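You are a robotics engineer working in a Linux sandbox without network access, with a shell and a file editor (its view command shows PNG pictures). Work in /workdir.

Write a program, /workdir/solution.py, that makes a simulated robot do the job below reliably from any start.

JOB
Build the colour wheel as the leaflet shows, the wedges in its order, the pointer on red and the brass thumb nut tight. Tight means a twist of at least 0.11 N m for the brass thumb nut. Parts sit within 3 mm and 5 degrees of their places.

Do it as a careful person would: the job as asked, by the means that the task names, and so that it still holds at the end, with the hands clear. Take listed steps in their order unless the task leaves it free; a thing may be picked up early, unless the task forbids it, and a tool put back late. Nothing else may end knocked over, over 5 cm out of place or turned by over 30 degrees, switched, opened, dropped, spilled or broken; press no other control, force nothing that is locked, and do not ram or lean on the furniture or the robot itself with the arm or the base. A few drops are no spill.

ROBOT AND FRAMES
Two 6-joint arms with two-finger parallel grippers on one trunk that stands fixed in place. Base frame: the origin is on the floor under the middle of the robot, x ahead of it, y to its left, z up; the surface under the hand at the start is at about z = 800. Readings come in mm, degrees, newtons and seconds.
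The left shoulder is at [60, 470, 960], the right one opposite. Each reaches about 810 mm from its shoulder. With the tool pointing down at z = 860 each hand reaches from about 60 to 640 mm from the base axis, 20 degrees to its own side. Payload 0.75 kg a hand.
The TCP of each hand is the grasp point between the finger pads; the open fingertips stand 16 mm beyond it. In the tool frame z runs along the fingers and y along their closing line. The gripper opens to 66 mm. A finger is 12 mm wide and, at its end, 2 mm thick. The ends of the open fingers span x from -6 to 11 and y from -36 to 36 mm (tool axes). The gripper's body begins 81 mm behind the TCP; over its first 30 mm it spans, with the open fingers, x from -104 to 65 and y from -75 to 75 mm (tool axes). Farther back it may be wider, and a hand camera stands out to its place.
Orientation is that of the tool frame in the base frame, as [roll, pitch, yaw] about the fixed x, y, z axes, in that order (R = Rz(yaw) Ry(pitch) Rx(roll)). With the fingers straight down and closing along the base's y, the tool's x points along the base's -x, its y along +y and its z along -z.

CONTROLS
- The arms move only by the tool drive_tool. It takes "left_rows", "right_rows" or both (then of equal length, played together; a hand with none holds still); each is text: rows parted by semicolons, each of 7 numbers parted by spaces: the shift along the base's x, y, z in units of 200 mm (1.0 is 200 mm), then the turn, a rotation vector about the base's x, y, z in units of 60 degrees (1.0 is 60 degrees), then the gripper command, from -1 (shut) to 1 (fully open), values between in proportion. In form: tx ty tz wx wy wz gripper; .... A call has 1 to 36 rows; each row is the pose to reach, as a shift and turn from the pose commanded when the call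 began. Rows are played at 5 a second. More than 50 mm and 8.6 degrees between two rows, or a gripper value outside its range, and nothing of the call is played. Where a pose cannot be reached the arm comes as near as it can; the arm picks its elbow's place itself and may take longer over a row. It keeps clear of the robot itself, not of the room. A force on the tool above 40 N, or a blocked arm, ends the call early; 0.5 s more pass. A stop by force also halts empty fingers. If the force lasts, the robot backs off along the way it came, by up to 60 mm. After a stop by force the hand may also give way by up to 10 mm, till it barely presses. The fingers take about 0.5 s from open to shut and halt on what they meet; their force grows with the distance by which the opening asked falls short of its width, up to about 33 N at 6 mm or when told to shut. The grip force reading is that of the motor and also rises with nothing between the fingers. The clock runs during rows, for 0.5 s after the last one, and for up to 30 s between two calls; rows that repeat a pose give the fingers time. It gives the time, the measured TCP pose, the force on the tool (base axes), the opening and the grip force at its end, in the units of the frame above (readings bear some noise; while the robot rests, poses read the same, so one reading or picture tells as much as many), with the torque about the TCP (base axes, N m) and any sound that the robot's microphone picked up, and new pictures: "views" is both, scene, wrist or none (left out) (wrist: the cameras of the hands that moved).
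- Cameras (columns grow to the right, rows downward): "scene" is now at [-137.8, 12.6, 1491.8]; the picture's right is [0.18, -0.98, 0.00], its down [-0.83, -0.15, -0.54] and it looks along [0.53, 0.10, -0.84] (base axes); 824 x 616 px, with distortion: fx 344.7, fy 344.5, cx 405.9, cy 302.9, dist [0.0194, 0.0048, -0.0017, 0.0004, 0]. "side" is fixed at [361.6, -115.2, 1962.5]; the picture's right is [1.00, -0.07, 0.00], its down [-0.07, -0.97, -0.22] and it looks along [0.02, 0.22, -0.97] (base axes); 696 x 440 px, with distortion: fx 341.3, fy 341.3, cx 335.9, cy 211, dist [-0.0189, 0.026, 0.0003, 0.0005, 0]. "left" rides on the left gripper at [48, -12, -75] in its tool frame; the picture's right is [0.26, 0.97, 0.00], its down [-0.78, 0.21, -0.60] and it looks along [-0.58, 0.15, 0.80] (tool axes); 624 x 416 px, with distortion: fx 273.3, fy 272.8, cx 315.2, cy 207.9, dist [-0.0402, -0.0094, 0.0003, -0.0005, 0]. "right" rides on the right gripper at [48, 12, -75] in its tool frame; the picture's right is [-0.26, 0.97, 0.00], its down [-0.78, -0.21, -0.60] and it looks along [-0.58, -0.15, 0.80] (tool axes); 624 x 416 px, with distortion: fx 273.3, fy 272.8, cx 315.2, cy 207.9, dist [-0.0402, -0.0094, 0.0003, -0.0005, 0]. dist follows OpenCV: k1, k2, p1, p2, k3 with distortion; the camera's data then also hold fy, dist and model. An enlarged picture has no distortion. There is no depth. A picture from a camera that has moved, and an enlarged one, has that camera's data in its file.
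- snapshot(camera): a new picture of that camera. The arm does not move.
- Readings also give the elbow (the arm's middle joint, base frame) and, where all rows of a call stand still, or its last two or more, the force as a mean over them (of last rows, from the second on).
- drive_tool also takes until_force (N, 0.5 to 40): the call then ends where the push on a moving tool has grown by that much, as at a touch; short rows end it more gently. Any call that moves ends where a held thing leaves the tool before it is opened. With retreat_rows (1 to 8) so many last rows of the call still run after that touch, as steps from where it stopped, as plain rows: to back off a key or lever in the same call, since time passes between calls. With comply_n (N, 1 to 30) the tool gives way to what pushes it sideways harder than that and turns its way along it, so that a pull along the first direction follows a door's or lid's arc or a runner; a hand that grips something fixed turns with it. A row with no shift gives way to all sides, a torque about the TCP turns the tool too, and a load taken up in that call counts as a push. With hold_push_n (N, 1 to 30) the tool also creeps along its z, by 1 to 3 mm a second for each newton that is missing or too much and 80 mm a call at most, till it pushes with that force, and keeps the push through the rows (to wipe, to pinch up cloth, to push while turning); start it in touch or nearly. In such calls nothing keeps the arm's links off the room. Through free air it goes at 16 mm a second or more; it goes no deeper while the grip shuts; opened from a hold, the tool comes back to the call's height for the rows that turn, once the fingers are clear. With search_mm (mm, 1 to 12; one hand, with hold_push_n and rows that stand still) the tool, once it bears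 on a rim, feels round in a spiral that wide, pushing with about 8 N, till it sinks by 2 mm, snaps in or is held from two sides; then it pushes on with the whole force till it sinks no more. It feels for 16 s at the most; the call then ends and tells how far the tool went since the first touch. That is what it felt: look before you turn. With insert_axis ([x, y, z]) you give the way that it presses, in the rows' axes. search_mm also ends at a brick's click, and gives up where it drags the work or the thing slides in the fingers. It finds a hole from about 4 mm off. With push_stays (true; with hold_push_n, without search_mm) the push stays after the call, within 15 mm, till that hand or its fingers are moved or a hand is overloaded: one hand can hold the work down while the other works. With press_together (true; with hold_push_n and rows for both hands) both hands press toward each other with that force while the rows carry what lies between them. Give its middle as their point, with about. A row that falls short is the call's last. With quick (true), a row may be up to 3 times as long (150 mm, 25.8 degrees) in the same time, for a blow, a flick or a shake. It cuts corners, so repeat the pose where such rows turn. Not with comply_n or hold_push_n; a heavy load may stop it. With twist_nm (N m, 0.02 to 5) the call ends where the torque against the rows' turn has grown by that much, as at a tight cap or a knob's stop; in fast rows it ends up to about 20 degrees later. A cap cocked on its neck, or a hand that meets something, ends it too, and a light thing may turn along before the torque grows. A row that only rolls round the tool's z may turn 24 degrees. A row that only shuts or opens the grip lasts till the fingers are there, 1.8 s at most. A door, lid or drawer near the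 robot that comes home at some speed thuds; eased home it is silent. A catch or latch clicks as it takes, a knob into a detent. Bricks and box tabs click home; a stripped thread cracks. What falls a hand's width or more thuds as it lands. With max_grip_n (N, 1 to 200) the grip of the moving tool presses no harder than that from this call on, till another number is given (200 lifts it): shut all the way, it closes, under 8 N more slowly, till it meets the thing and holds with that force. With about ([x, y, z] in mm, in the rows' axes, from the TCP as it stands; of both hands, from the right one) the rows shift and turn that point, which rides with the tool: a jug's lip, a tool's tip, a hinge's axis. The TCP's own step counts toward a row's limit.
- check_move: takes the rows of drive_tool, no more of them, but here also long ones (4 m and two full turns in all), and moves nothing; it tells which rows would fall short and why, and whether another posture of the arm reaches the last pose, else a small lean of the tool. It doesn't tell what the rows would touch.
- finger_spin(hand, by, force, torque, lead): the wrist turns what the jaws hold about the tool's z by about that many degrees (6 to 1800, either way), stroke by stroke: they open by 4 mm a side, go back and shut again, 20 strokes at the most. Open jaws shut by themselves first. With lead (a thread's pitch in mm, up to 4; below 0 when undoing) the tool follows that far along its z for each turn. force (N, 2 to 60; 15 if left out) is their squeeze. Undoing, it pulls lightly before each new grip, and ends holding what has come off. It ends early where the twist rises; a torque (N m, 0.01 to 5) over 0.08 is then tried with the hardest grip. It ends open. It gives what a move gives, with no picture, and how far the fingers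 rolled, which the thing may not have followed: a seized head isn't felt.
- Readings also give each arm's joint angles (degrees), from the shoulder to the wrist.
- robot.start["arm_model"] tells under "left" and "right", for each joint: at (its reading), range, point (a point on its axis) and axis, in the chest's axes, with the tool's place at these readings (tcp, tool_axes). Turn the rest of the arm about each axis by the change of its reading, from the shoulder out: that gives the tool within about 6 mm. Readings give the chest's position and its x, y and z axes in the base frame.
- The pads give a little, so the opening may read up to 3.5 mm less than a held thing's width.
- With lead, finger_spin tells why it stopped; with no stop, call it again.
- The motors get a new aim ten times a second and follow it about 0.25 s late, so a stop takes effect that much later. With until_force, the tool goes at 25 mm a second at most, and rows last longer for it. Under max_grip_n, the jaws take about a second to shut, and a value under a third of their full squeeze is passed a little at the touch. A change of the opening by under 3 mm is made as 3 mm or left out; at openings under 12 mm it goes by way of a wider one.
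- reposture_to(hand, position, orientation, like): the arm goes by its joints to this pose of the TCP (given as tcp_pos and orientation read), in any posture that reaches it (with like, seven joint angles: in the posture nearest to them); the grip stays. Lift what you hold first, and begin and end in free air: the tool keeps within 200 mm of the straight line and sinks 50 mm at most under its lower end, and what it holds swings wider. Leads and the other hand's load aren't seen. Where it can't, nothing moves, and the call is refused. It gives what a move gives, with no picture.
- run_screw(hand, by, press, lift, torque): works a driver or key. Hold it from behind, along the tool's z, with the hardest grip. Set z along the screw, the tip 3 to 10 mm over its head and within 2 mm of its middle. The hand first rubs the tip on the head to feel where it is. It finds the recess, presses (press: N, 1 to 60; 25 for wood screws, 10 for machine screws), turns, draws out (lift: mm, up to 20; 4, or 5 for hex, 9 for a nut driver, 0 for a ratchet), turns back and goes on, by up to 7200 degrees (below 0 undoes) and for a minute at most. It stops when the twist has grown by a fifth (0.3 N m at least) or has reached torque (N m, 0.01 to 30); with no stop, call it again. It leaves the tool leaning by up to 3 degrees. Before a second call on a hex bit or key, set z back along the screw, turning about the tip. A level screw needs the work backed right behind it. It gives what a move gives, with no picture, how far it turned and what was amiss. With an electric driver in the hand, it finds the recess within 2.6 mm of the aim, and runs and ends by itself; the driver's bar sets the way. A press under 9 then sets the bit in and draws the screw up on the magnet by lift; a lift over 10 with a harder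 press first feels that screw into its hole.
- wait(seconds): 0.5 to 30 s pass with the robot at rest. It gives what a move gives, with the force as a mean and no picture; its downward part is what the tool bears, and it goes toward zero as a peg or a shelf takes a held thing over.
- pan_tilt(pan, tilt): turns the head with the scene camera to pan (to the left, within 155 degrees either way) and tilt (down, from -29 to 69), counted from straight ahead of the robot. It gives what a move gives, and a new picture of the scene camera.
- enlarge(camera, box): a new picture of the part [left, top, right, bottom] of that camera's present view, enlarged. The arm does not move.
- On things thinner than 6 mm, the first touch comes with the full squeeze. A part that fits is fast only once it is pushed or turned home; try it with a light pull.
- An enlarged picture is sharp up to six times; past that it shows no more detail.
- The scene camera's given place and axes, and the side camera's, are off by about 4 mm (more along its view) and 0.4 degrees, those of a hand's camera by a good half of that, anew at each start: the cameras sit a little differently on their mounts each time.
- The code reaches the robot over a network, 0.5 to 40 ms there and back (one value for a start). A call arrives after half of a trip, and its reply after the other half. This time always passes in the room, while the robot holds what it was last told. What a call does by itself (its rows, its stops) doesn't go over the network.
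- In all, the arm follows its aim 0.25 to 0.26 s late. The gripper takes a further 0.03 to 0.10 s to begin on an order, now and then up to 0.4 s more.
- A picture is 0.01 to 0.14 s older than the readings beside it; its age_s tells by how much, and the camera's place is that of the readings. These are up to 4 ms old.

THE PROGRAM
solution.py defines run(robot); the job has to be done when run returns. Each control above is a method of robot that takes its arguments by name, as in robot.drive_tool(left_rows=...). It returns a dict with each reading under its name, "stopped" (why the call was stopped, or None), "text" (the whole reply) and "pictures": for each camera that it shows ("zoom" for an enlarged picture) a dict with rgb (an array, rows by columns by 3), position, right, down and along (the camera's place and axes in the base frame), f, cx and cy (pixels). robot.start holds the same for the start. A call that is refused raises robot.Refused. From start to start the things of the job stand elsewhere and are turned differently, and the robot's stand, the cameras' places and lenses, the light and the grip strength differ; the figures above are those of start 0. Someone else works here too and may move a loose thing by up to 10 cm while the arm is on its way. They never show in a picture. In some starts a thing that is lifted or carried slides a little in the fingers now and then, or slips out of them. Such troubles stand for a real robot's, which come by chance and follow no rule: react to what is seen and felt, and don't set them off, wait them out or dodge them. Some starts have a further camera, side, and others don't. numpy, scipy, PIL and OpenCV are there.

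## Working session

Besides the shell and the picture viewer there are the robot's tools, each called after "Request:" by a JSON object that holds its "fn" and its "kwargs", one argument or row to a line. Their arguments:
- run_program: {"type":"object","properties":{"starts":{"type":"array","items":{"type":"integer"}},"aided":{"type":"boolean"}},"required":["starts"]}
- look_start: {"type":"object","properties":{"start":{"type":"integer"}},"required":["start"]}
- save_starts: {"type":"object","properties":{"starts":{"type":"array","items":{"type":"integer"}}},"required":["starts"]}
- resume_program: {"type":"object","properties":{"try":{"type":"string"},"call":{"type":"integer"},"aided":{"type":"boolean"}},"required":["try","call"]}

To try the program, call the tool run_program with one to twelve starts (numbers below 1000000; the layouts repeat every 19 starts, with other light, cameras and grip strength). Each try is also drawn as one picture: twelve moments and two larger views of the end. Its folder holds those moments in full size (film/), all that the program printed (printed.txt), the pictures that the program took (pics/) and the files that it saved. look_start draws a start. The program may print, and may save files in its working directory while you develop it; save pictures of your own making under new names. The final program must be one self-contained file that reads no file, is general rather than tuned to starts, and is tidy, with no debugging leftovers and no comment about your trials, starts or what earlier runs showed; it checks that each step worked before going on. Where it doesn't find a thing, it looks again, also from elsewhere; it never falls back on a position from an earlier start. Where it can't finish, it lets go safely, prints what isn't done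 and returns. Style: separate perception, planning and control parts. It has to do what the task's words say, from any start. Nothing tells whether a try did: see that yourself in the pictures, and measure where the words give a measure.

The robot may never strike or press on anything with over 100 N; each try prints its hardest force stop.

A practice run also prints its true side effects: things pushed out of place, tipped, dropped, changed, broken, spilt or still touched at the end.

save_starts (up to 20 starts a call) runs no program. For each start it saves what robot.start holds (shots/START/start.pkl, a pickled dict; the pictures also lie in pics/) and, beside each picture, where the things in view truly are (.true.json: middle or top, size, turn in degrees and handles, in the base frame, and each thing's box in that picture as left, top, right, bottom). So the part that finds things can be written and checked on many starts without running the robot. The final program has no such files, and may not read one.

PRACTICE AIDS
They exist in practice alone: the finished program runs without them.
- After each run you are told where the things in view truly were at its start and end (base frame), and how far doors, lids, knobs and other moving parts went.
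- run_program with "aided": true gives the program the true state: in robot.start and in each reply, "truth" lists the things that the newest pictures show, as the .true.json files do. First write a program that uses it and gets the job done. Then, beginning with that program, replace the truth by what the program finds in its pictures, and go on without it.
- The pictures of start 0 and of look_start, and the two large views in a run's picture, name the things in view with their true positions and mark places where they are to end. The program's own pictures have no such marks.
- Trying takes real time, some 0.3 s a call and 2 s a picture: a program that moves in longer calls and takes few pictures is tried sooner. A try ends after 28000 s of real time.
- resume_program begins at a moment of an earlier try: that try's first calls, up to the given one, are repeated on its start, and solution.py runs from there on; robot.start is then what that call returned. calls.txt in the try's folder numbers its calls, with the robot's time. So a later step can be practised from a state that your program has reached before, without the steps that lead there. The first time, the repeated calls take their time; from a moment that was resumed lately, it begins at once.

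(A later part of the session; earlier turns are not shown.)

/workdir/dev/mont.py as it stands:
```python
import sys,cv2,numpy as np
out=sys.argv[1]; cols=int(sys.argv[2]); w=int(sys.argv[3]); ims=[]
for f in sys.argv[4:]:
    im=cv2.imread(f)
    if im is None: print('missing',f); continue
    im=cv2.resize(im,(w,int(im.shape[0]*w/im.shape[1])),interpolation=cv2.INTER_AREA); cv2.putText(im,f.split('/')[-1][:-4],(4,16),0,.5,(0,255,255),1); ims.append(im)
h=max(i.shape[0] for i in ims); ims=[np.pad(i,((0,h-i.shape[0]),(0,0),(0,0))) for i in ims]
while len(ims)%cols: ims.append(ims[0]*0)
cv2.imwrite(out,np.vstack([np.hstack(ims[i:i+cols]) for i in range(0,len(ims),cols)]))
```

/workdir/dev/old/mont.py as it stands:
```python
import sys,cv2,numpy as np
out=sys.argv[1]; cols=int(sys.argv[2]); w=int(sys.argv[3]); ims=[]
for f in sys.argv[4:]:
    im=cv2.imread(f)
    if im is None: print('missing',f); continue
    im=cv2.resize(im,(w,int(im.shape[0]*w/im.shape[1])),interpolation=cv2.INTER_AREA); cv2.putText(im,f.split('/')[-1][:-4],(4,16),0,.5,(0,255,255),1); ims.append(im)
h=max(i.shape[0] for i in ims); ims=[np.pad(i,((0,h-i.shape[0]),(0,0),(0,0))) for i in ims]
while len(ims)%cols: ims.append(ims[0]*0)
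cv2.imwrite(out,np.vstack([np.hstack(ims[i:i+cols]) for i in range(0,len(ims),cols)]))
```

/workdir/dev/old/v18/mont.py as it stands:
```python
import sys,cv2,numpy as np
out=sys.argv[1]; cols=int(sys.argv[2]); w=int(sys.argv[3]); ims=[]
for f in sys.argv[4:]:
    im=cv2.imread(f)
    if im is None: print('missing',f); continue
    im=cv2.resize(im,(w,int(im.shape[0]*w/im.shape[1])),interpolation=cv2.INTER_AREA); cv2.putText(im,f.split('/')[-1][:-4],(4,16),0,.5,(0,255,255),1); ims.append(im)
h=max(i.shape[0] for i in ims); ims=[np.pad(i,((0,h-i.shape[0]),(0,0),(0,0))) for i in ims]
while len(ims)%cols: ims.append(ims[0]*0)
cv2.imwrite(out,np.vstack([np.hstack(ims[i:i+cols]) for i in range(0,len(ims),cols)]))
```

```bash
cd /workdir/dev; cat d_find.py a_geom.py k_kin.py
```

```text
# =============================================================================
# Perception: finding the tray and the parts
# =============================================================================

def attitudes(part, thorough):
    """Orientations in which a loose part may be lying."""
    if part.solid is NUT:
        rings = ((0, 1), (25, 6), (50, 10), (75, 14), (100, 14), (135, 8), (180, 1))
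        return [turn(tilt * heading(a)) for tilt, count in rings
                for a in np.arange(count) * 360.0 / count]
    if part.solid is HUB:
        rings = ((0, 1), (20, 6), (45, 8), (90, 12)) if thorough else ((0, 1), (18, 6))
        return [turn(tilt * heading(a)) for tilt, count in rings
                for a in np.arange(count) * 360.0 / count]
    if part.solid is POINTER:
        tips = [turn([roll, 0, 0]) for roll in ((0, 28, -28, 90) if thorough else (0, 28, -28))]
        return [turn_z(yaw) @ tip for yaw in range(0, 360, 6) for tip in tips]
    tips = [np.eye(4)]
    if thorough:
        tips += [turn(25 * heading(a)) for a in range(0, 360, 90)]
        tips += [turn([0, 90, 0]), turn([0, -90, 0]), turn([90, 0, 0]) @ turn_z(-22.5)]
    return [turn_z(yaw) @ tip for yaw in range(0, 360, 10) for tip in tips]


def blobs(view, part, count):
    """Pixels around which there is a patch of the part's colour, of about its size."""
    size = {NUT: 9.0, POINTER: 9.0, HUB: 15.0, WEDGE: 16.0}[part.solid]
    middle = view.on_level([view.width / 2, view.height / 2], BOARD_Z)[0]
    size = min(size * view.scale(middle), 40.0)
    colour = cv2.resize(view.likeness(part.name), None, fx=0.25, fy=0.25,
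                        interpolation=cv2.INTER_AREA)
    score = (cv2.GaussianBlur(colour, (0, 0), size / 4)
             - 1.2 * cv2.GaussianBlur(colour, (0, 0), 2.5 * size / 4))
    peaks = (score == cv2.dilate(score, np.ones((2 * int(size / 4) + 3,) * 2))) & (score > 0.04)
    pixels = np.argwhere(peaks)[np.argsort(-score[peaks]), ::-1] * 4 + 1.5
    if not len(pixels):
        return []
    places = view.on_level(pixels, BOARD_Z + 10)
    within = (np.all((places[:, :2] > WORK_AREA[0]) & (places[:, :2] < WORK_AREA[1]), axis=1)
              & ~view.hidden(places, []))
    return list(pixels[within][:count])


def merit_of(view, part, fit):
    """One figure, from 0 to 1, for how surely the fit shows the part."""
    share = ramp(colour_share(view, part, fit.pose), 0.0, 0.55)
    return fit.support * share * ramp(fit.count, 8, 30)


def upright(part, pose):
    """The same solid, with its z turned up where its symmetry allows."""
    if part.solid is not NUT and pose[2, 2] < 0:
        pose = pose @ turn([180, 0, 0])
    return shift(pose[:3, 3]) @ turn(swing(UP, pose[:3, 2])) if part.round else pose


def best_fit(view, part, guesses, window, sigma, covers=(), keep=4):
    """Search around the guesses and refine the most promising; gives the merit and the fit."""
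    model, best = model_of(part, covers), (0.0, Fit(guesses[0]))
    scale = view.scale(guesses[0][:3, 3])
    slack = int(np.clip(round(1.2 * scale), 1, 4))
    for _, pose in slide_search(view, model, guesses, int(window * scale) + 1, slack)[:keep]:
        fit = refine(view, model, pose, 3.0 * slack + 1, pose, sigma)
        merit = merit_of(view, part, fit)
        if merit > best[0]:
            best = merit, fit
    best[1].pose = upright(part, best[1].pose)
    return best


def lying(view, part, pixel, attitude, level):
    """The pose in that attitude which rests on the level and shows at the pixel."""
    return shift(view.on_level(pixel, level - part.solid.lowest(attitude))[0]) @ attitude


def detect(view, part, scene, thorough=False):
    """Look for a part anywhere in the picture; gives the merit and the fit."""
    best = (0.0, None)
    for pixel in blobs(view, part, 6 if thorough else 4):
        level = BOARD_Z
        for _ in range(2):
            level = scene.level_at(view.on_level(pixel, level + 10)[0])
        guesses = [lying(view, part, pixel, attitude, level) for attitude in attitudes(part, thorough)]
        found = best_fit(view, part, guesses, 28 if part.solid is POINTER else 16,
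                         [30, 30, 5, 12, 12, 12], keep=8 if thorough else 4)
        best = max(best, found, key=lambda result: result[0])
        if best[0] > 0.72:
            break
    return best


def detect_tray(view):
    """Find the tray by the pattern of its pale walls, as seen from straight above."""
    step, z = 2.0, BOARD_Z + PLATE + WALL
    xs, ys = (np.arange(low - 100, high + 100, step) for low, high in WORK_AREA.T)
    grid = np.stack(np.meshgrid(xs, ys, [z], indexing="ij"), axis=-1).reshape(-1, 3)
    pixels = view.project(grid).reshape(len(xs), len(ys), 2)
    above = sample(view.tones[..., 0], pixels)
    above = (above - cv2.GaussianBlur(above, (0, 0), 4)).clip(-0.3, 0.3) * view.inside(pixels)
    best = (-np.inf, None)
    for yaw in range(-21, 22, 3):
        pattern = np.zeros((105, 105), np.float32)
        for point in apply(turn_z(yaw), TRAY.points - 1.5 * TRAY.second) / step + 52:
            pattern[int(round(point[0])), int(round(point[1]))] = 1
        pattern = cv2.GaussianBlur(pattern, (0, 0), 0.8) - cv2.GaussianBlur(pattern, (0, 0), 4)
        score = cv2.matchTemplate(above.astype(np.float32), pattern, cv2.TM_CCORR)
        i, j = np.unravel_index(score.argmax(), score.shape)
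        if score.max() > best[0]:
            best = score.max(), shift(xs[i + 52], ys[j + 52], z - WALL) @ turn_z(yaw)
    return best[1]


def turned_by_colours(view, scene, tray):
    """Of the tray's eight like turns, the one that its wedges bear out, else the one it had."""
    before = 0.0 if scene.tray is None else yaw_of(scene.tray)
    wedges = [part for part in scene.parts if part.solid is WEDGE and part.on_tray is not None]
    return max((tray @ turn_z(45 * i) for i in range(8)),
               key=lambda pose: sum(colour_share(view, part, pose @ part.on_tray) for part in wedges)
               - abs(wrap(yaw_of(pose) - before)) / 300)


def flattened(pose, z):
    return shift(*pose[:2, 3], z) @ turn_z(yaw_of(levelled(pose)))


def fit_flat(view, model, pose, window, turns):
    """Fit something that lies flat at a known height, anywhere in a window around a pose."""
    scale, z = view.scale(pose[:3, 3]), pose[2, 3]
    found = slide_search(view, model, [pose @ turn_z(yaw) for yaw in turns], int(window * scale) + 1, 2)
    guesses = [shift(view.on_level(view.project(guess[:3, 3]), z)[0] - guess[:3, 3]) @ guess
               for _, guess in found[:3]]
    fits = [refine(view, model, guess, 9, guess, [9, 9, 4, 1, 1, 5]) for guess in guesses + [pose]]
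    return max(fits, key=lambda fit: fit.support)


"""Build the colour wheel: eight wedges, the hub, the pointer and the thumb nut.

Lengths are in mm and angles in degrees. A pose is a 4 x 4 matrix, in the robot's
base frame unless its name says otherwise.
"""
import copy
import itertools

import cv2
import numpy as np
from scipy.spatial import ConvexHull
from scipy.spatial.transform import Rotation


# =============================================================================
# Geometry
# =============================================================================

UP = np.array([0.0, 0.0, 1.0])


def unit(v):
    v = np.asarray(v, float)
    return v / np.maximum(np.linalg.norm(v, axis=-1, keepdims=True), 1e-12)


def wrap(angle):
    return (angle + 180.0) % 360.0 - 180.0


def heading(angle):
    return np.array([np.cos(np.radians(angle)), np.sin(np.radians(angle)), 0.0])


def bearing(v):
    return np.degrees(np.arctan2(v[1], v[0]))


def make_pose(rotation=None, position=None):
    pose = np.eye(4)
    if rotation is not None:
        pose[:3, :3] = rotation
    if position is not None:
        pose[:3, 3] = position
    return pose


def shift(x, y=None, z=None):
    return make_pose(position=x if y is None else (x, y, z))


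def turn(rotvec):
    return make_pose(cv2.Rodrigues(np.radians(np.asarray(rotvec, float)))[0])


def turn_z(angle):
    return turn(UP * angle)


def turn_about(point, rotvec):
    return shift(point) @ turn(rotvec) @ shift(-np.asarray(point))


def inverse(pose):
    rotation = pose[:3, :3].T
    return make_pose(rotation, -rotation @ pose[:3, 3])


def apply(pose, points):
    return np.asarray(points, float) @ pose[:3, :3].T + pose[:3, 3]


def rotvec_of(pose):
    return Rotation.from_matrix(pose[:3, :3]).as_rotvec(degrees=True)


def difference(goal, pose):
    """Shift and turn, about the base's axes, that take pose to goal."""
    return goal[:3, 3] - pose[:3, 3], rotvec_of(goal @ inverse(pose))


def angle_between(a, b):
    return np.degrees(np.arccos(np.clip(unit(a) @ unit(b), -1.0, 1.0)))


def swing(a, b):
    """Rotation vector of the least turn that takes direction a to direction b."""
    return unit(np.cross(a, b)) * angle_between(a, b)


def tilt_of(pose):
    return angle_between(pose[:3, 2], UP)


def yaw_of(pose):
    return bearing(pose[:3, 0])


def levelled(pose):
    return turn_about(pose[:3, 3], swing(pose[:3, 2], UP)) @ pose


def blend(a, b, share):
    move, rotvec = difference(b, a)
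    return make_pose(turn(share * rotvec)[:3, :3] @ a[:3, :3], a[:3, 3] + share * move)


def circle(radius, count=48, start=0.0):
    angles = np.radians(start + np.arange(count) * 360.0 / count)
    return radius * np.column_stack([np.cos(angles), np.sin(angles)])


def octagon(apothem):
    return circle(apothem / np.cos(np.pi / 8), 8, -22.5)


# =============================================================================
# Planning: what an arm can reach
# =============================================================================

DOWN = make_pose(np.diag([-1.0, 1.0, -1.0]))


def lean_of(tools):
    """How far the fingers are from pointing straight down."""
    return np.degrees(np.arccos(np.clip(-tools[..., 2, 2], -1.0, 1.0)))


class Kinematics:
    """One arm: waist, shoulder, elbow, forearm roll, wrist pitch and wrist roll.

    Angles are counted so that zero is the arm stretched straight up. The motors' readings
    miss the tool's true pose by an error that turns with the waist.
    """

    def __init__(self, model, chest):
        real = [i for i, axis in enumerate(model["axis"]) if np.any(axis)]
        points = np.array(model["point"], float)[real] + chest
        upper = points[2] - points[1]
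        self.shoulder = points[1]
        self.upper = np.linalg.norm(upper)
        self.fore = np.linalg.norm(points[4] - points[2])
        self.hand = np.linalg.norm(np.add(model["tcp"], chest) - points[4])
        mirror = np.sign(model["axis"][0][2])
        ahead = heading(mirror * model["at"][0])
        crank = np.degrees(np.arctan2(upper @ ahead, upper[2])) - model["at"][1]
        limits = (np.array(model["range"], float)[real].T * [mirror, 1, 1, mirror, 1, mirror]
                  + [0, crank, -crank, 0, 0, 0])
        self.low, self.high = limits.min(axis=0), limits.max(axis=0)
        self.low[4] = 12.0
        self.turn_error, self.shift_error = self.confirmed = np.eye(3), np.zeros(3)

    def forward(self, angles):
        pose = shift(self.shoulder)
        lengths = (0, self.upper, self.fore, 0, self.hand, 0)
        for angle, axis, length in zip(angles, (2, 1, 1, 2, 1, 2), lengths):
            pose = pose @ turn(np.eye(3)[axis] * angle) @ shift(0, 0, length)
        return pose

    def wrist(self, poses):
        return poses[..., :3, 3] - self.hand * poses[..., :3, 2] - self.shoulder

    def solve(self, poses):
        """Joint angles for poses as the motors read them, elbow up."""
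        x, y, z = np.moveaxis(self.wrist(poses), -1, 0)
        cosine = np.clip((x * x + y * y + z * z - self.upper ** 2 - self.fore ** 2)
                         / (2 * self.upper * self.fore), -1, 1)
        waist, elbow = np.arctan2(y, x), np.arccos(cosine)
        shoulder = (np.arctan2(np.hypot(x, y), z)
                    - np.arctan2(self.fore * np.sin(elbow), self.upper + self.fore * cosine))
        pitch = shoulder + elbow
        side = np.stack([-np.sin(waist), np.cos(waist), 0 * waist], axis=-1)
        along = np.stack([np.cos(waist) * np.sin(pitch), np.sin(waist) * np.sin(pitch),
                          np.cos(pitch)], axis=-1)
        r = np.stack([np.cross(side, along), side, along], axis=-2) @ poses[..., :3, :3]
        return np.degrees(np.stack(
            [waist, shoulder, elbow, np.arctan2(r[..., 1, 2], r[..., 0, 2]),
             np.arccos(np.clip(r[..., 2, 2], -1, 1)), np.arctan2(r[..., 2, 1], -r[..., 2, 0])], -1))

    def waist_axes(self, poses):
        ahead = unit((poses[..., :3, 3] - self.shoulder) * [1, 1, 0])
        return np.stack([ahead, np.cross(UP, ahead), UP + 0 * ahead], axis=-1)

    def offset(self, poses, axes, turn_error, shift_error):
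        moved = np.array(poses)
        moved[..., :3, :3] = axes @ turn_error @ np.swapaxes(axes, -1, -2) @ poses[..., :3, :3]
        moved[..., :3, 3] += axes @ shift_error
        return moved

    def as_read(self, poses):
        return self.offset(poses, self.waist_axes(poses), self.turn_error.T, -self.shift_error)

    def truly(self, read):
        pose = read
        for _ in range(3):
            pose = self.offset(read, self.waist_axes(pose), self.turn_error, self.shift_error)
        return pose

    def calibrate(self, read, pose):
        """Take it that the tool is at this pose when the motors read so."""
        axes = self.waist_axes(pose)
        self.turn_error = axes.T @ pose[:3, :3] @ read[:3, :3].T @ axes
        self.shift_error = axes.T @ (pose[:3, 3] - read[:3, 3])

    def is_plausible(self):
        """Whether the error is still of the size that the arm itself can have."""
        turn_error, shift_error = self.confirmed
        return (np.linalg.norm(self.shift_error - shift_error) < 24
                and np.linalg.norm(rotvec_of(self.turn_error @ turn_error.T)) < 10)

    def confirm(self):
        self.confirmed = self.turn_error, self.shift_error

    def revert(self):
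        self.turn_error, self.shift_error = self.confirmed

    def spare_reach(self, poses):
        return self.upper + self.fore - np.linalg.norm(self.wrist(self.as_read(poses)), axis=-1)

    def strain(self, poses):
        """A cost for working at these poses: infinite where the arm cannot."""
        spare, lean = self.spare_reach(poses), lean_of(poses)
        angles = self.solve(self.as_read(poses))
        room = np.minimum(angles - self.low, self.high - angles).min(axis=-1)
        cost = (lean / 30) ** 2 + 1.5 * ramp(spare, 35, 10) ** 2 + ramp(room, 25, 6) ** 2
        return np.where((spare > 10) & (room > 6) & (lean < 52), cost, np.inf)

    def within_reach(self, pose, spare=12.0):
        """The pose, leant back toward the shoulder as far as the arm needs."""
        axis = self.waist_axes(pose)[:, 1]
        for lean in np.arange(0.0, 60.0, 0.5):
            leant = turn_about(pose[:3, 3], -lean * axis) @ pose
            if self.spare_reach(leant) >= spare:
                break
        return leant
```

```bash
cd /workdir/runs/020_start5; cut -c1-150 log.txt | grep -v -e '^survey' -e neighbour | head -90
```

```text
CHECKPOINT 0 get_ready t 0.0 cpu 0
1 wheel 0.96 495 [463.1  69.1 815.7] yaw 0.1
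board [457.6  63.1 806.4] 0.07147868723517481 0.5320398135436725
mount 0.50840515 [ 1.6  1.  -3.5]
2 tray l 0.81 327 [-0.7  3.4 -2.3] [-0.8  3.   1.4] t 20.9
mount 0.5335673 [ 3.1  2.8 -2.7]
3 tray r 0.98 399 [ 1.5 -1.  -0.8] [ 1.3  2.4 -2.2] t 36.1
4 wheel 0.97 501 [463.2  69.1 815.7] yaw 0.1
board [457.3  63.  806.2] 0.15647949319016805 0.5414749163049385
CHECKPOINT 22 <lambda> t 42.3 cpu 7
== plan red right 6.2 take lean 2 gap 65 spot [477.8 -96.9 820. ] tilt 0
5 part red 0.91/0.91 [ 511.8 -174.1  820.1] tilt 1.5 [-2.   2.3  7.2] [ 1.2 -0.1  0. ]
6 part red 0.87/0.87 [ 512.  -173.5  820.3] tilt 0.3 [0.2 0.6 0.1] [ 0.2 -1.3 -0.1]
   at [ 0.2 -0.7  1.1] [ 0.  -0.2 -0.1] F [4.7, 2.1, 4.5]
   shut 45.9 47.0 21.7
7 held 0.90/0.90 68 [ 4.3 -0.7 15.4] [ 0.7 -0.7  0.8] [-0.4 -0.5  0.3] gap 45.9
CHECKPOINT 31 place t 61.9 cpu 8
== plan red right 6.2  spot [477.8 -96.9 820. ] tilt 0
CHECKPOINT 36 <lambda> t 72.1 cpu 8
== plan red left 4.1 take lean 40 gap 65 seat
8 part red 0.84/0.84 [484.  -92.4 818.4] tilt 1.8 [ 6.3  4.5 -1.6] [ 1.8 -0.4  1.9]
9 part red 0.93/0.93 [484.3 -93.5 816.4] tilt 2.1 [ 0.2 -1.1 -2. ] [-3.5 -0.9 -0.3]
   at [-0.9  0.8 -1.6] [ 0.5  0.5 -0. ] F [-2.6, 3.5, -5.3]
   shut 45.9 47.0 21.8
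10 held 0.98/0.98 44 [ 1.9  0.2 13.2] [ 2.3  0.2 -1.7] [-1.4  1.1 -0.4] gap 45.9
CHECKPOINT 49 place t 98.0 cpu 9
== plan red left 5.7  spot [396.9 202.8 828.9] tilt 15
CHECKPOINT 55 <lambda> t 114.8 cpu 9
== plan red left 0.7 take lean 15 gap 65 seat
11 part red 0.96/0.96 [400.9 203.5 821.6] tilt 5.0 [4.  0.7 1.6] [-4.6 -2.  -0.7]
12 part red 0.88/0.88 [400.8 203.8 820.7] tilt 5.6 [-0.1  0.2 -0.9] [-0.5 -0.3  0.4]
   at [ 0.1  1.1 -1.6] [ 0.2 -0.   0. ] F [-5.0, 3.2, 3.0]
   shut 46.2 47.0 22.1
13 held 0.97/0.97 45 [ 2.1  0.3 14.3] [-0.   0.3 -1.1] [-1.3 -0.4 -0.6] gap 46.2
CHECKPOINT 65 place t 126.3 cpu 10
== plan red left 0.4  seat
14 held 0.94/0.94 43 [ 2.7  0.4 13.3] [ 0.5  0.1 -1. ] [-2.2  2.7 -0.5] gap 46.2
15 tray l 0.75 146 [ 0.6 -0.7 -1. ] [-0.5 -1.1 -0.1] t 131.3
   at [-0.2  1.1 -1.8] [ 0.   0.4 -0.1] F [17.2, -12.7, -2.2]
16 held 0.76/0.76 35 [ 3.2  0.4 12.6] [ 0.5  0.1 -0.7] [-0.1  0.6  0.1] gap 46.2
17 tray l 0.77 110 [ 0.2  0.5 -0.3] [0.2 0.4 0.3] t 133.7
   at [-0.5 -0.2 -0.9] [0.3 0.1 0.2] F [-13.9, 12.0, -1.0]
   at [-0.2  0.1  1.5] [0.2 0.1 0.1] F [2.7, -1.9, 5.3]
   at [ 1.8  2.2 -0.4] [0.1 0.  0.3] F [18.4, -13.6, -2.4]
   at [ 0.5 -1.   5.2] [-0.3 -0.5 -0.2] F [-20.4, 14.2, 3.9]
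18 tray l 0.73 211 [-2.1  0.3  0.6] [ 0.1  0.3 -0.4] t 147.7
19 SEAT red 0.81/0.81 off 1.5 [-1.   0.8  0.4] [ 1.  -0.1  0. ]
CHECKPOINT 78 <lambda> t 147.7 cpu 10
== plan orange left 5.7 take lean 24 gap 65 seat
20 part orange 0.89/0.89 [453.8 385.9 821.9] tilt 2.0 [11.2 -4.4  6.5] [-3.7  0.1  0.4]
21 part orange 0.81/0.81 [454.2 385.9 823.6] tilt 2.3 [0.4 0.1 1.8] [ 2.5 -3.3  0.3]
   at [ 0.9  0.6 -0.3] [-0.1 -0.2 -0. ] F [1.7, 1.0, 3.8]
   shut 45.9 47.0 22.4
22 held 0.96/0.96 72 [ 5.5  0.6 16.7] [-0.6  0.6  1.1] [-0.1  0.6 -0.4] gap 45.9
CHECKPOINT 88 place t 165.6 cpu 11
== plan orange left 5.2  seat
23 held 0.80/0.80 59 [ 5.3  0.3 15.9] [-0.2 -0.3 -0.8] [0.7 2.4 0.9] gap 45.9
24 tray l 0.83 94 [ 1.   4.1 -4.5] [-0.1 -0.4  0.4] t 173.5
   at [-0.6  1.  -2. ] [0.5 0.3 0.1] F [-12.3, 18.1, -0.1]
25 held 0.72/0.72 54 [ 5.3  0.6 16. ] [0.  0.3 0. ] [-0.5  0.2 -0.3] gap 45.9
26 tray l 0.81 92 [ 0.1  0.5 -0.2] [ 0.4 -0.3  0.1] t 179.5
   at [-0.  -0.   2.3] [-0.1  0.1  0.3] F [10.3, -12.0, -3.0]
   at [ 0.3 -0.2  0.9] [-0.2 -0.1  0.3] F [3.2, -1.8, 3.1]
   at [ 1.6 -0.9  2.5] [-0.4 -0.2  0. ] F [16.7, -21.0, -2.7]
   at [ 0.6 -0.8  3.6] [-0.5 -0.1 -0.2] F [-13.2, 17.5, 1.6]
27 tray l 0.68 129 [-0.7 -1.5  0.5] [-0.6  0.4 -0.6] t 191.4
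28 SEAT orange 0.95/0.95 off 4.7 [-2.   3.1 -3.3] [1.7 0.9 0.6]
CHECKPOINT 103 <lambda> t 191.4 cpu 12
== plan orange right 3.6 take lean 30 gap 65 seat
29 part orange 0.67/0.67 [517.1  27.8 826.3] tilt 5.8 [ 10.    3.1 -14.1] [ 8.9  3.6 -3.8]
== plan orange right 10.1 take lean 34 gap 65 seat
30 part orange 0.68/0.68 [517.3  29.6 828.3] tilt 4.1 [0.2 1.8 2. ] [4.4 2.5 4.4]
31 part orange 0.66/0.66 [517.2  28.2 830.1] tilt 3.9 [-0.1 -1.5  1.8] [0.2 0.7 0.7]
   at [0.9 0.2 0.3] [ 0.2  0.  -0. ] F [-14.8, -14.8, 0.6]
   shut 51.0 47.0 21.8
TROUBLE the fingers missed the orange
CHECKPOINT 113 recover t 218.8 cpu 13
32 wheel 0.85 451 [460.5  70.  815.6] yaw 0.8
board [457.3  63.1 806.5] 0.11870778175235884 0.5510103570547712
CHECKPOINT 121 <lambda> t 228.5 cpu 18
== plan orange right 7.2 take lean 35 gap 65 seat
33 part orange 0.80/0.80 [515.1  28.5 831.4] tilt 2.5 [-2.1  0.3  1.3] [-1.   0.8 -0.2]
34 part orange 0.72/0.72 [515.7  28.  831.6] tilt 2.4 [ 0.6 -0.5  0.2] [0.1 0.4 0.5]
   at [ 0.4 -0.8 -1.2] [ 0.2  0.1 -0. ] F [-16.7, -16.0, 0.6]
   shut 51.3 47.0 22.1
TROUBLE the fingers missed the orange
CHECKPOINT 128 recover t 252.4 cpu 19
35 wheel 0.86 451 [460.6  69.9 815.7] yaw 1.2
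board [458.5  64.3 804.7] 0.11998682141041143 0.5380976339631314
CHECKPOINT 136 <lambda> t 262.1 cpu 24
```

```bash
cd /workdir/runs/020_start5; cut -c1-150 log.txt | grep -v -e '^survey' -e neighbour | grep -e SEAT -e TROUBLE -e wheel| head -70; cat ../../dev/lib.py; python3 ../../dev/mont.py /workdir/v/m.png 2 700 d027*.jpg d028*.jpg d029*.jpg d032*.jpg
```

```text
1 wheel 0.96 495 [463.1  69.1 815.7] yaw 0.1
4 wheel 0.97 501 [463.2  69.1 815.7] yaw 0.1
19 SEAT red 0.81/0.81 off 1.5 [-1.   0.8  0.4] [ 1.  -0.1  0. ]
28 SEAT orange 0.95/0.95 off 4.7 [-2.   3.1 -3.3] [1.7 0.9 0.6]
TROUBLE the fingers missed the orange
32 wheel 0.85 451 [460.5  70.  815.6] yaw 0.8
TROUBLE the fingers missed the orange
35 wheel 0.86 451 [460.6  69.9 815.7] yaw 1.2
TROUBLE the fingers missed the orange
38 wheel 0.88 460 [458.6  69.9 815.7] yaw 2.9
TROUBLE the fingers missed the orange
41 wheel 0.87 457 [458.5  70.2 815.5] yaw 2.9
TROUBLE the fingers missed the orange
44 wheel 0.87 455 [458.1  70.7 815.5] yaw 3.3
TROUBLE the fingers missed the orange
47 wheel 0.87 446 [458.4  70.2 815.7] yaw 3.8
56 SEAT orange 0.84/0.84 off 3.7 [-0.4  3.  -1.4] [-0.2  1.2  1.1]
65 SEAT orange 0.89/0.89 off 3.9 [-1.4  2.7 -1.3] [0.3 1.6 1.4]
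TROUBLE the fingers missed the orange
68 wheel 0.88 445 [455.2  71.5 815.9] yaw 5.7
TROUBLE the fingers missed the orange
71 wheel 0.87 441 [454.7  72.1 815.8] yaw 5.9
TROUBLE the fingers missed the orange
74 wheel 0.87 441 [453.6  72.6 816. ] yaw 6.2
TROUBLE the fingers missed the orange
import pickle,sys,glob,time,os,json
exec(''.join(open('/workdir/dev/'+f).read() for f in ['a_geom.py','b_shapes.py','c_track.py','d_find.py','e_hand.py','k_kin.py','p_plan.py']))
LOG=lambda *a:None
np.set_printoptions(precision=2,suppress=True,linewidth=200)
def load(n):
    p=pickle.load(open(n+'.pkl','rb')); p['rgb']=cv2.imread(n+'.png')[:,:,::-1]; v=View(p); v.p=p; return v
def tname(part): return {'hub':'grey hub','pointer':'white pointer','nut':'brass thumb nut'}.get(part.name,part.name+' wedge')
def tcentre(part,T): return apply(T,{'pointer':[16,0,0],'nut':[0,0,-3]}.get(part.name,[0,0,0]))
def crop(v,model,T,size=300,rad=None,label=''):
    c=v.project(T[:3,3])[0]; r=(rad or model.members[0][1].radius*1.25)*v.scale(T[:3,3]); s=size/2/r
    A=np.array([[s,0,size/2-s*c[0]],[0,s,size/2-s*c[1]]]); im=cv2.warpAffine(np.ascontiguousarray(v.p['rgb'][:,:,::-1]),A,(size,size),flags=cv2.INTER_CUBIC)
    for n,e,px,nr in model.visible(v,T):
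        for u in px: cv2.circle(im,tuple((A@[*u,1]).round().astype(int)),1,(0,255,0),-1)
    cv2.putText(im,label,(2,12),0,.38,(0,255,255),1); return im
def mont(ims,cols,out='/workdir/v/m.png'):
    ims=list(ims)
    while len(ims)%cols: ims.append(ims[0]*0)
    cv2.imwrite(out,np.vstack([np.hstack(ims[i:i+cols]) for i in range(0,len(ims),cols)]))
def readpose(r,h): return make_pose(Rotation.from_euler('xyz',r[h+'_orientation'],degrees=True).as_matrix(),r[h+'_tcp_pos'])
exec(open('/workdir/dev/e_hand2.py').read())
def dload(f):
    d=pickle.load(open(f,'rb')); p=d['pic']; p['rgb']=cv2.imdecode(p['rgb'],1); v=View(p); v.p=p; v.pose=d['pose']; v.covers=[(FINGER,c) for c in d['covers']]; return v,d
class FakeArm: pass
def cload(run,n):
    st=pickle.load(open('/workdir/runs/%s/ck_%d.pkl'%(run,n),'rb')); sc=Scene()
    for p,(a,b) in zip(sc.parts,st['parts']): p.pose,p.on_tray=a,b
    sc.tray,sc.board=st['tray'],st['board']; arms=[]
    for d in st['arms']:
        a=FakeArm(); k=Kinematics.__new__(Kinematics); k.__dict__.update(d['kin']); a.__dict__.update(d); a.kin=k; a.tool=k.truly(a.read); arms.append(a)
    return sc,arms,st
def pload(f):
    p=json.load(open(f[:-4]+'.json')); p['rgb']=cv2.imread(f)[:,:,::-1]; v=View(p); v.p=p; return v
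def truth(s):
    TR={}
    for f in glob.glob(f'/workdir/shots/{s%19}/pics/*.true.json'): TR.update({t['name']:t for t in json.load(open(f))['things']})
    return TR
def overlay(v,model,T):
    im=np.ascontiguousarray(v.p['rgb'][:,:,::-1]).copy()
    for n,e,px,nr in model.visible(v,T):
        for u in px: cv2.circle(im,tuple(u.round().astype(int)),1,(0,255,0),-1)
    return im
```

View /workdir/v/m.png

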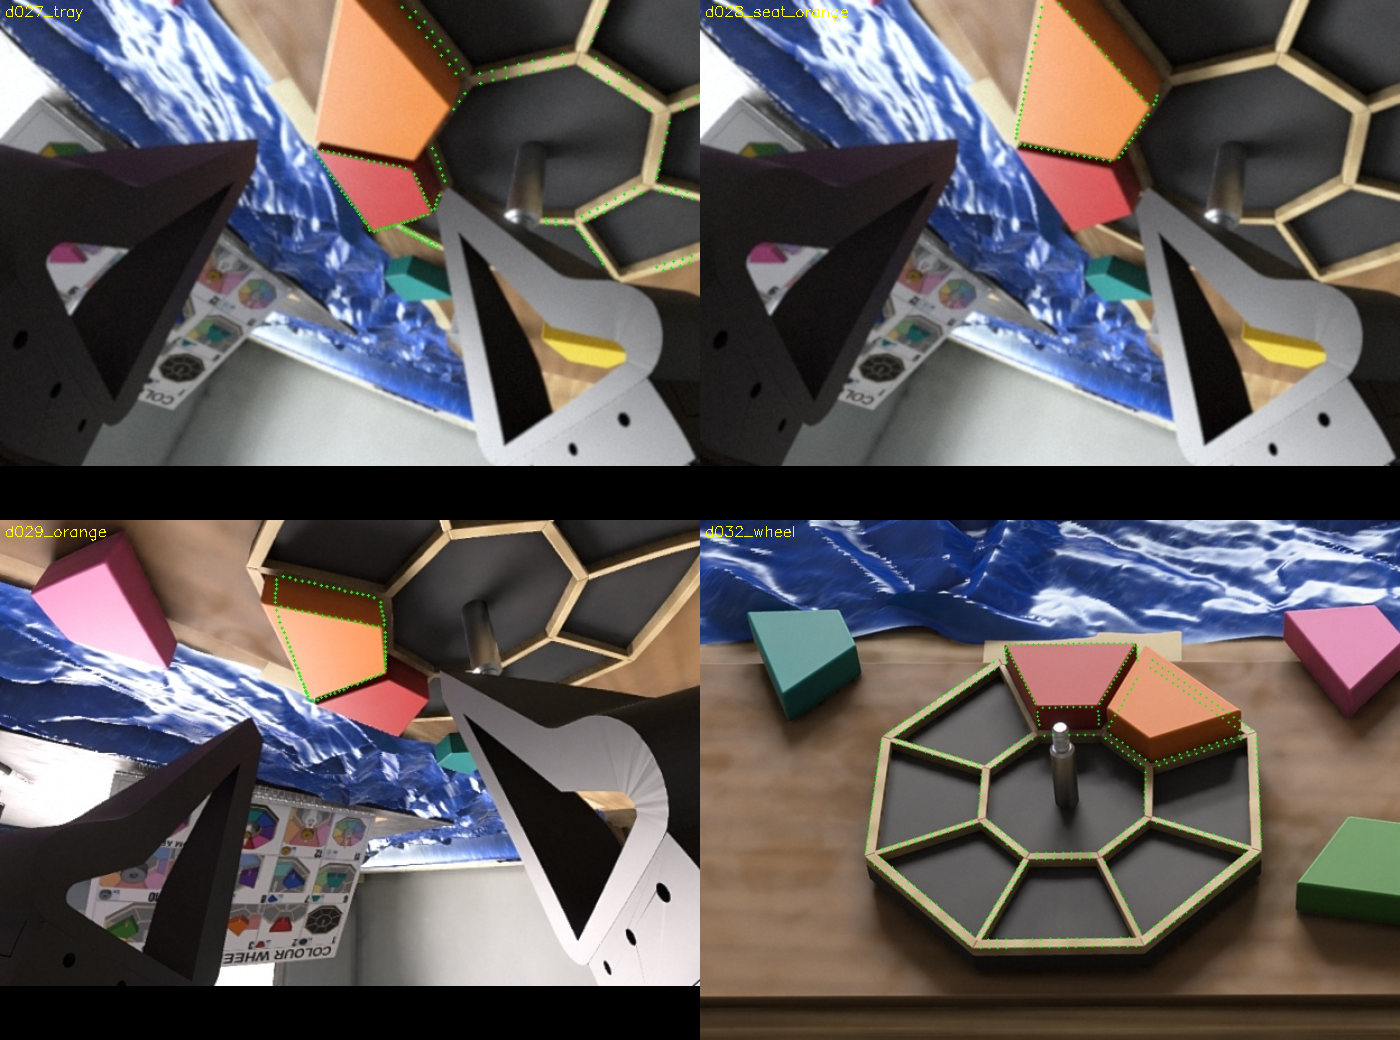

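```bash
cd /workdir/runs/020_start16; cut -c1-150 log.txt | grep -v -e '^survey' -e neighbour | grep -n -e SEAT -e TROUBLE -e wheel -e STOP -e 'nut ' -e twist -e SOUND| head -100
```

```text
2:1 wheel 1.00 492 [464.4  22.7 820.3] yaw 0.2
8:4 wheel 1.00 491 [464.2  22.6 820.3] yaw 0.2
29:13 SEAT red 0.84/0.84 off 1.1 [-0.8  0.3  0.3] [0.6 1.  0.1]
58:25 SEAT orange 0.93/0.93 off 1.4 [ 0.1  1.5 -0.8] [ 0.2 -0.2 -0.3]
80:36 SEAT yellow 0.97/0.97 off 1.0 [-0.3 -0.7  0.1] [-1.1 -0.6 -0.1]
100:45 SEAT green 0.96/0.96 off 2.0 [ 0.1  1.3 -0.3] [-0.4 -0.6  0.4]
120:54 SEAT teal 0.77/0.77 off 1.6 [-0.2  0.6  0.2] [ 2.4 -0.   0.9]
140:63 SEAT blue 1.00/1.00 off 1.2 [-0.5 -0.2 -0.2] [-1.3  0.8  0.1]
160:72 SEAT purple 0.91/0.91 off 1.4 [-1.1 -0.   0.9] [1.1 0.1 0.2]
189:84 SEAT pink 0.97/0.97 off 1.3 [ 0.7 -0.9 -0.4] [-0.5 -0.   0. ]
191:85 wheel 0.70 472 [466.8  22.6 817.2] yaw -0.1
192:86 SEAT red 0.88/0.89 off 0.9 [-0.1  0.4 -0.3] [ 0.3  0.6 -0.2]
193:87 SEAT orange 0.93/0.93 off 0.4 [ 0.6  0.4 -0.8] [-0.   0.6 -0.2]
194:88 SEAT yellow 0.99/0.99 off 0.4 [-0.  -0.6  0.5] [ 0.6 -0.3 -0.1]
195:89 SEAT green 0.98/0.98 off 1.1 [-0.5  0.3 -0.7] [ 1.1 -1.8 -0.7]
196:90 SEAT teal 0.92/0.92 off 0.8 [0.6 0.1 0.2] [ 0.3 -1.2 -0.3]
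197:91 SEAT blue 0.97/0.97 off 1.1 [-0.1 -0.9 -1.3] [-0.2 -1.1  0.6]
198:92 SEAT purple 0.60/1.00 off 0.5 [-0.2 -0.2 -0.3] [ 0.1  0.4 -0.2]
199:93 SEAT pink 0.90/0.98 off 1.1 [ 0.4 -0.9 -0.2] [-0.8  1.6 -0.5]
224:103 SEAT hub 0.97/0.97 off 1.2 [-1.2 -0.4  1.8] [-0.1  0.5  0.1]
254:112 SEAT pointer 0.80/0.80 off 1.3 [-0.9 -0.2  2.5] [-0.7  0.1  1.3]
256:== plan nut left 1.6 take lean 12 gap 46 seat
257:113 part nut 0.78/0.78 [388.5 370.2 821.9] tilt 2.2 [ 2.  -1.   0.8] [ 1.5 -0.   0. ]
258:114 part nut 0.71/0.71 [388.  370.  821.6] tilt 2.1 [-0.4 -0.2 -0.3] [ 0.   0.1 -0. ]
263:== plan nut left 1.7  seat
275:122 SEAT nut 0.80/0.80 off 0.3 [ 0.  -0.7  9.8] [-0.1 -0.2 -0.1]
277:   nut start q6 -155 lean 8.3 Tw -0.01 Fz 0.4 gap 28.1 [466.2  23.8 893.5]
278:   nut end q6 154 lean 8.2 Tw -0.05 Fz 0.3 gap 27.4 [466.6  23.2 890.9]
280:124 SEAT nut 0.88/0.88 off 0.4 [-0.1 -0.4  8.9] [ 0.1 -0.1  0.2]
282:   nut start q6 -155 lean 7.9 Tw -0.00 Fz 1.1 gap 27.4 [465.9  24.9 891.1]
283:   nut end q6 155 lean 7.5 Tw -0.04 Fz 5.5 gap 27.0 [463.9  24.2 887.5]
285:126 SEAT nut 0.87/0.87 off 0.4 [-0.3 -0.1  7.9] [ 0.2 -0.2  1.9]
287:   nut start q6 -155 lean 7.4 Tw 0.01 Fz 3.2 gap 27.4 [463.8  25.2 888.8]
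288:   nut end q6 155 lean 7.1 Tw -0.03 Fz -0.4 gap 27.0 [462.5  24.4 885.9]
290:128 SEAT nut 0.90/0.90 off 0.5 [-0.4 -0.2  6.8] [ 0.1 -0.4  2. ]
292:   nut start q6 -155 lean 7.4 Tw 0.02 Fz 7.8 gap 27.7 [462.4  24.7 895.2]
293:   nut end q6 155 lean 7.1 Tw 0.00 Fz 0.7 gap 27.0 [462.5  24.6 893.6]
295:130 SEAT nut 0.83/0.83 off 0.4 [-0.3 -0.2  5.7] [ 0. -0.  2.]
297:   nut start q6 -155 lean 6.1 Tw -0.01 Fz 1.5 gap 27.4 [462.3  26.6 885.7]
298:   nut end q6 154 lean 5.6 Tw -0.06 Fz 0.2 gap 27.0 [459.9  25.5 881.6]
300:132 SEAT nut 0.89/0.89 off 0.3 [-0.2 -0.2  4.6] [-0.  -0.   3.5]
302:   nut start q6 -155 lean 6.1 Tw 0.01 Fz -0.1 gap 27.7 [459.3  26.5 890.1]
303:   nut end q6 154 lean 6.0 Tw -0.01 Fz -0.4 gap 27.4 [459.6  25.8 887.7]
305:134 SEAT nut 0.91/0.91 off 0.3 [ 0.  -0.4  3.6] [ 0.  -0.2  4.3]
307:   nut start q6 -155 lean 4.9 Tw -0.02 Fz 0.3 gap 27.4 [459.7  26.6 882.1]
308:   nut end q6 154 lean 5.5 Tw -0.15 Fz 1.8 gap 27.4 [461.4  24.8 881.7]
310:TROUBLE the base is not where it was
312:136 wheel 0.19 165 [474.1  -1.6 822.6] yaw -5.5
313:137 wheel 0.66 551 [481.7  -6.2 817.5] yaw -0.3
314:138 wheel 0.65 545 [481.5  -6.2 817.7] yaw -0.3
320:142 SEAT nut 0.82/0.82 off 0.5 [-0.  -0.5  2.4] [-0.2 -0.2  0.5]
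322:   nut start q6 -155 lean 14.1 Tw -0.01 Fz -0.4 gap 28.1 [478.8  -9.8 887.7]
323:   STOP 441 drive_tool stopped in row 13 (right hand): the held thing left the tool; the commanded pose is now the measured one
324:TROUBLE the right arm stopped early: stopped in row 13 (right hand): the held thing left the tool; the commanded pose is now the measured one
326:143 wheel 0.64 545 [484.3  -6.1 815.7] yaw -2.1
327:144 wheel 0.64 545 [484.5  -6.  815.5] yaw -2.1
328:145 wheel 0.64 546 [484.8  -6.1 815.2] yaw -2.1
333:148 SEAT nut 0.83/0.83 off 0.2 [ 0.3 -0.2  2.4] [-0.  -0.4  2.2]
335:   nut start q6 -155 lean 14.2 Tw 0.04 Fz 4.7 gap 27.0 [483.2  -9.3 892.6]
336:   STOP 469 drive_tool stopped in row 5 (right hand): the held thing left the tool; the commanded pose is now the measured one
337:TROUBLE the right arm stopped early: stopped in row 5 (right hand): the held thing left the tool; the commanded pose is now the measured one
339:149 wheel 0.64 539 [484.2  -2.1 817.5] yaw -1.9
340:150 wheel 0.63 535 [484.5  -2.1 817.2] yaw -1.9
341:151 wheel 0.63 537 [484.5  -2.1 817.2] yaw -1.9
347:155 SEAT nut 0.86/0.86 off 0.2 [ 0.5 -0.2  2.4] [-0.1 -0.2  1.9]
349:   nut start q6 -155 lean 15.0 Tw -0.03 Fz -0.4 gap 27.4 [481.6  -5.3 888.5]
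350:   STOP 494 drive_tool stopped in row 13 (right hand): the held thing left the tool; the commanded pose is now the measured one
351:TROUBLE the right arm stopped early: stopped in row 13 (right hand): the held thing left the tool; the commanded pose is now the measured one
353:156 wheel 0.64 538 [488.6   3.1 815.7] yaw -5.9
354:157 wheel 0.65 547 [488.9   3.1 815.5] yaw -5.9
355:158 wheel 0.64 540 [489.    3.1 815.3] yaw -5.9
361:162 SEAT nut 0.87/0.87 off 0.3 [ 0.5 -0.4  2.5] [ 0.2 -0.3  5.9]
363:   nut start q6 -155 lean 17.0 Tw 0.01 Fz -0.3 gap 28.1 [486.   -0.6 885.7]
364:   STOP 519 drive_tool stopped in row 16 (right hand): the held thing left the tool; the commanded pose is now the measured one
365:TROUBLE the right arm stopped early: stopped in row 16 (right hand): the held thing left the tool; the commanded pose is now the measured one
367:163 wheel 0.63 535 [486.   -3.7 816.5] yaw -7.6
368:164 wheel 0.64 543 [485.9  -3.7 816.7] yaw -7.6
369:165 wheel 0.64 537 [486.3  -3.6 816.4] yaw -7.6
375:169 SEAT nut 0.87/0.87 off 0.6 [ 1.  -0.7  2.1] [ 0.1 -0.   7.7]
377:   nut start q6 -155 lean 14.5 Tw 0.01 Fz 6.1 gap 28.1 [484.3  -7.3 885.1]
378:   STOP 544 drive_tool stopped in row 16 (right hand): the held thing left the tool; the commanded pose is now the measured one
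379:TROUBLE the right arm stopped early: stopped in row 16 (right hand): the held thing left the tool; the commanded pose is now the measured one
381:170 wheel 0.61 478 [482.5 -12.8 818.2] yaw -11.1
382:171 wheel 0.63 490 [482.2 -12.9 818.4] yaw -11.1
383:172 wheel 0.62 485 [482.8 -12.9 817.8] yaw -11.1
389:176 SEAT nut 0.86/0.86 off 1.1 [ 0.8 -1.2  1.9] [ 0.1  0.2 11.1]
391:   nut start q6 -155 lean 12.3 Tw 0.02 Fz 0.6 gap 28.1 [479.5 -16.8 887.8]
392:   STOP 569 drive_tool stopped in row 11 (right hand): the torque grew by the amount asked; the commanded pose is now the measured one
393:   nut end q6 23 lean 11.9 Tw 0.09 Fz 0.9 gap 27.0 [477.4 -17.3 888.3]
395:178 SEAT nut 0.82/0.82 off 0.5 [-0.3 -1.2  1.8] [ 0.5  0.8 13. ]
397:   twist 0.309 0.298 lag 1.07 Fz 12.7 gap 26.6 [483.9 -11.9 882.1]
399:179 wheel 0.64 493 [483.  -12.5 817.3] yaw -13.4
400:180 wheel 0.64 495 [482.8 -12.5 817.5] yaw -13.4
401:181 wheel 0.64 499 [482.7 -12.5 817.6] yaw -13.4
402:182 SEAT red 0.84/0.96 off 0.5 [-0.3  0.1  0.6] [0.1 0.4 0.2]
403:183 SEAT orange 0.99/0.99 off 0.4 [ 0.5  0.6 -0.8] [0.3 0.9 0.1]
404:184 SEAT yellow 0.74/0.80 off 0.7 [ 0.5 -0.1  0.2] [0.4 0.3 0.1]
405:185 SEAT green 0.90/0.90 off 1.4 [ 0.8 -0.  -0.1] [ 0.4 -1.7 -0.2]
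406:186 SEAT teal 0.93/0.93 off 0.9 [0.6 0.5 0.4] [-0.8 -1.   0.6]
407:187 SEAT blue 0.83/0.94 off 0.6 [-0.2 -1.  -1.3] [-0.1 -0.7  0.3]
```

```bash
cd /workdir/runs/020_start16; cut -c1-150 log.txt | grep -v -e '^survey' -e neighbour | sed -n '405,470p';  python3 ../../dev/mont.py /workdir/v/m.png 2 700 d133*.jpg d135*.jpg d138*.jpg d188*.jpg
```

```text
185 SEAT green 0.90/0.90 off 1.4 [ 0.8 -0.  -0.1] [ 0.4 -1.7 -0.2]
186 SEAT teal 0.93/0.93 off 0.9 [0.6 0.5 0.4] [-0.8 -1.   0.6]
187 SEAT blue 0.83/0.94 off 0.6 [-0.2 -1.  -1.3] [-0.1 -0.7  0.3]
188 SEAT purple 0.19/0.99 off 0.5 [ 0.3 -1.3 -1. ] [-0.2  0.6 -0.2]
189 SEAT pink 0.72/0.85 off 0.9 [-0.3  0.   0.1] [-1.1  0.7 -0.8]
190 SEAT pointer 0.79/0.79 off 1.3 [-0.4 -0.2  0.1] [   1.5    0.3 -117. ]
191 SEAT nut 0.87/0.88 off 0.5 [-1.6 -0.9  1.9] [ 0.1 -0.6 13.4]
CHECKPOINT 597 align_pointer t 1078.2 cpu 108
192 tray r 0.60 260 [ 0.3  0.  -0.2] [0.2 1.4 0.3] t 1096.5
193 tray r 0.67 343 [ 0.5 -0.9 -0. ] [ 0.3 -0.4 -0.3] t 1100.0
194 SEAT nut 0.79/0.79 off 1.2 [-1.6 -1.2  2. ] [ 0.4 -0.7 13.7]
   at [ 0.1 -0.   0.4] [-0.2  0.2  0.4] F [2.2, 3.3, 4.3]
195 tray r 0.70 276 [-1.6 -0.1 -0.3] [-0.2  0.   0.4] t 1125.7
196 tray r 0.69 258 [0.9 0.6 0.1] [-0.1 -0.2 -0.2] t 1144.5
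197 SEAT pointer 0.69/0.69 off 4.2 [-1.8 -2.9  1.1] [  -0.4   -1.7 -131. ]
CHECKPOINT 629 <lambda> t 1144.5 cpu 112
== plan purple left 38.3 take lean 9 gap 54 spot [503.2 223.5 820. ] tilt 0
198 part purple 0.99/0.99 [498.1  56.1 834. ] tilt 1.6 [-0.2  3.3 -1. ] [1.6 0.6 1.8]
199 part purple 0.98/0.98 [497.2  56.3 832.7] tilt 1.0 [-0.9  0.2 -1.3] [-1.6  0.4 -0.2]
   at [1.3 0.3 3.7] [-0.1 -0.5  0.1] F [-16.7, 16.2, 4.2]
   shut 47.2 47.0 30.6
200 held 0.87/0.87 48 [-1.4  0.7 22.3] [-4.6  0.7  7.3] [  5.  -16.9  -1.4] gap 47.2
CHECKPOINT 643 place t 1172.7 cpu 114
== plan purple left 32.4  spot [503.3 163.5 827. ] tilt 15
CHECKPOINT 648 <lambda> t 1182.7 cpu 115
== plan purple left 34.0 take lean 0 gap 65 spot [422.9 363.4 820. ] tilt 0
201 part purple 0.93/0.93 [506.1 168.8 819.9] tilt 6.0 [ 2.8  5.2 -0.1] [ 3.1 -5.1 -3.3]
202 part purple 0.89/0.89 [505.7 167.7 820.4] tilt 2.6 [-0.4 -1.1  0.5] [-2.   2.8 -0.2]
   at [ 0.2 -0.1 -1.2] [ 0.  -0.2 -0.2] F [3.6, -3.4, 3.4]
   shut 46.1 47.0 31.2
203 held 0.97/0.97 57 [ 2.7  0.6 12.5] [-0.9  0.6 -2.1] [-1.7 -3.8  0.2] gap 46.1
CHECKPOINT 656 place t 1193.8 cpu 116
== plan purple left 34.0  spot [422.9 343.4 820. ] tilt 0
CHECKPOINT 662 <lambda> t 1211.4 cpu 116
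== plan purple left 36.0 take lean 0 gap 65 spot [422.9 363.4 820. ] tilt 0
204 part purple 0.99/0.99 [426.3 343.7 819.7] tilt 0.6 [ 3.3  0.3 -0.3] [0.6 0.1 0.6]
205 part purple 0.99/0.99 [425.8 343.4 819.1] tilt 0.4 [-0.5 -0.3 -0.6] [-0.2 -0.3 -0.2]
   at [0.6 0.3 0.3] [0.2 0.5 0.1] F [2.9, -1.4, 4.5]
   shut 45.7 47.0 30.5
206 held 0.92/0.92 71 [ 3.2  0.5 15. ] [-0.4  0.5  0.4] [-2.3 -0.5  0.2] gap 45.7
CHECKPOINT 670 place t 1227.7 cpu 117
== plan purple left 36.0  spot [542.9 343.6 820. ] tilt 0
CHECKPOINT 675 <lambda> t 1241.9 cpu 117
== plan purple left 38.0 take lean 0 gap 65 spot [422.9 363.4 820. ] tilt 0
207 part purple 0.96/0.96 [544.2 343.1 819.4] tilt 1.2 [ 1.3 -0.6 -0.6] [-0.1 -1.2  0.4]
208 part purple 0.93/0.93 [543.9 343.1 819.1] tilt 1.4 [-0.3  0.  -0.4] [-0.1 -0.1 -0.4]
   at [-0.7 -0.5 -0.9] [-0.3  0.2  0.2] F [-0.9, 0.4, 3.3]
   shut 45.7 47.0 31.4
209 held 0.85/0.85 64 [ 2.5  0.2 14. ] [-1.1  0.2 -0.6] [ 0.3 -0.3  0.9] gap 45.7
CHECKPOINT 683 place t 1252.0 cpu 118
== plan purple left 38.0  spot [422.9 363.4 820. ] tilt 0
CHECKPOINT 688 <lambda> t 1261.9 cpu 119
== plan purple left 40.0 take lean 0 gap 65 spot [422.9 363.4 820. ] tilt 0
210 part purple 0.95/0.95 [424.1 362.2 819.8] tilt 1.2 [ 1.2 -1.1 -0.2] [-0.3 -1.2  0.7]
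211 part purple 0.93/0.93 [423.6 362.1 819.5] tilt 1.7 [-0.4 -0.1 -0.3] [-0.2 -0.4 -0.4]
   at [ 0.2  0.3 -0.3] [-0.1 -0.  -0.1] F [2.5, -0.8, 4.7]
   shut 45.7 47.0 31.2
212 held 0.89/0.89 68 [ 3.6  0.2 14.8] [0.  0.2 0.2] [ 1.8 -0.1  1.1] gap 45.7
CHECKPOINT 696 place t 1272.6 cpu 120
== plan purple left 40.0  spot [422.9 383.4 820. ] tilt 0
CHECKPOINT 701 <lambda> t 1284.2 cpu 120
== plan purple left 42.0 take lean 0 gap 65 spot [422.9 363.4 820. ] tilt 0
213 part purple 0.98/0.98 [423.9 383.8 819.2] tilt 2.2 [ 1.1  0.4 -0.8] [-1.4  1.7  0.9]
214 part purple 0.93/0.93 [423.3 383.7 818.4] tilt 2.8 [-0.6 -0.  -0.8] [-0.9  0.  -0.1]
   at [ 0.1 -1.  -0. ] [-0.   0.6 -0.3] F [1.7, 0.1, 4.5]
   shut 45.7 47.0 31.3
```

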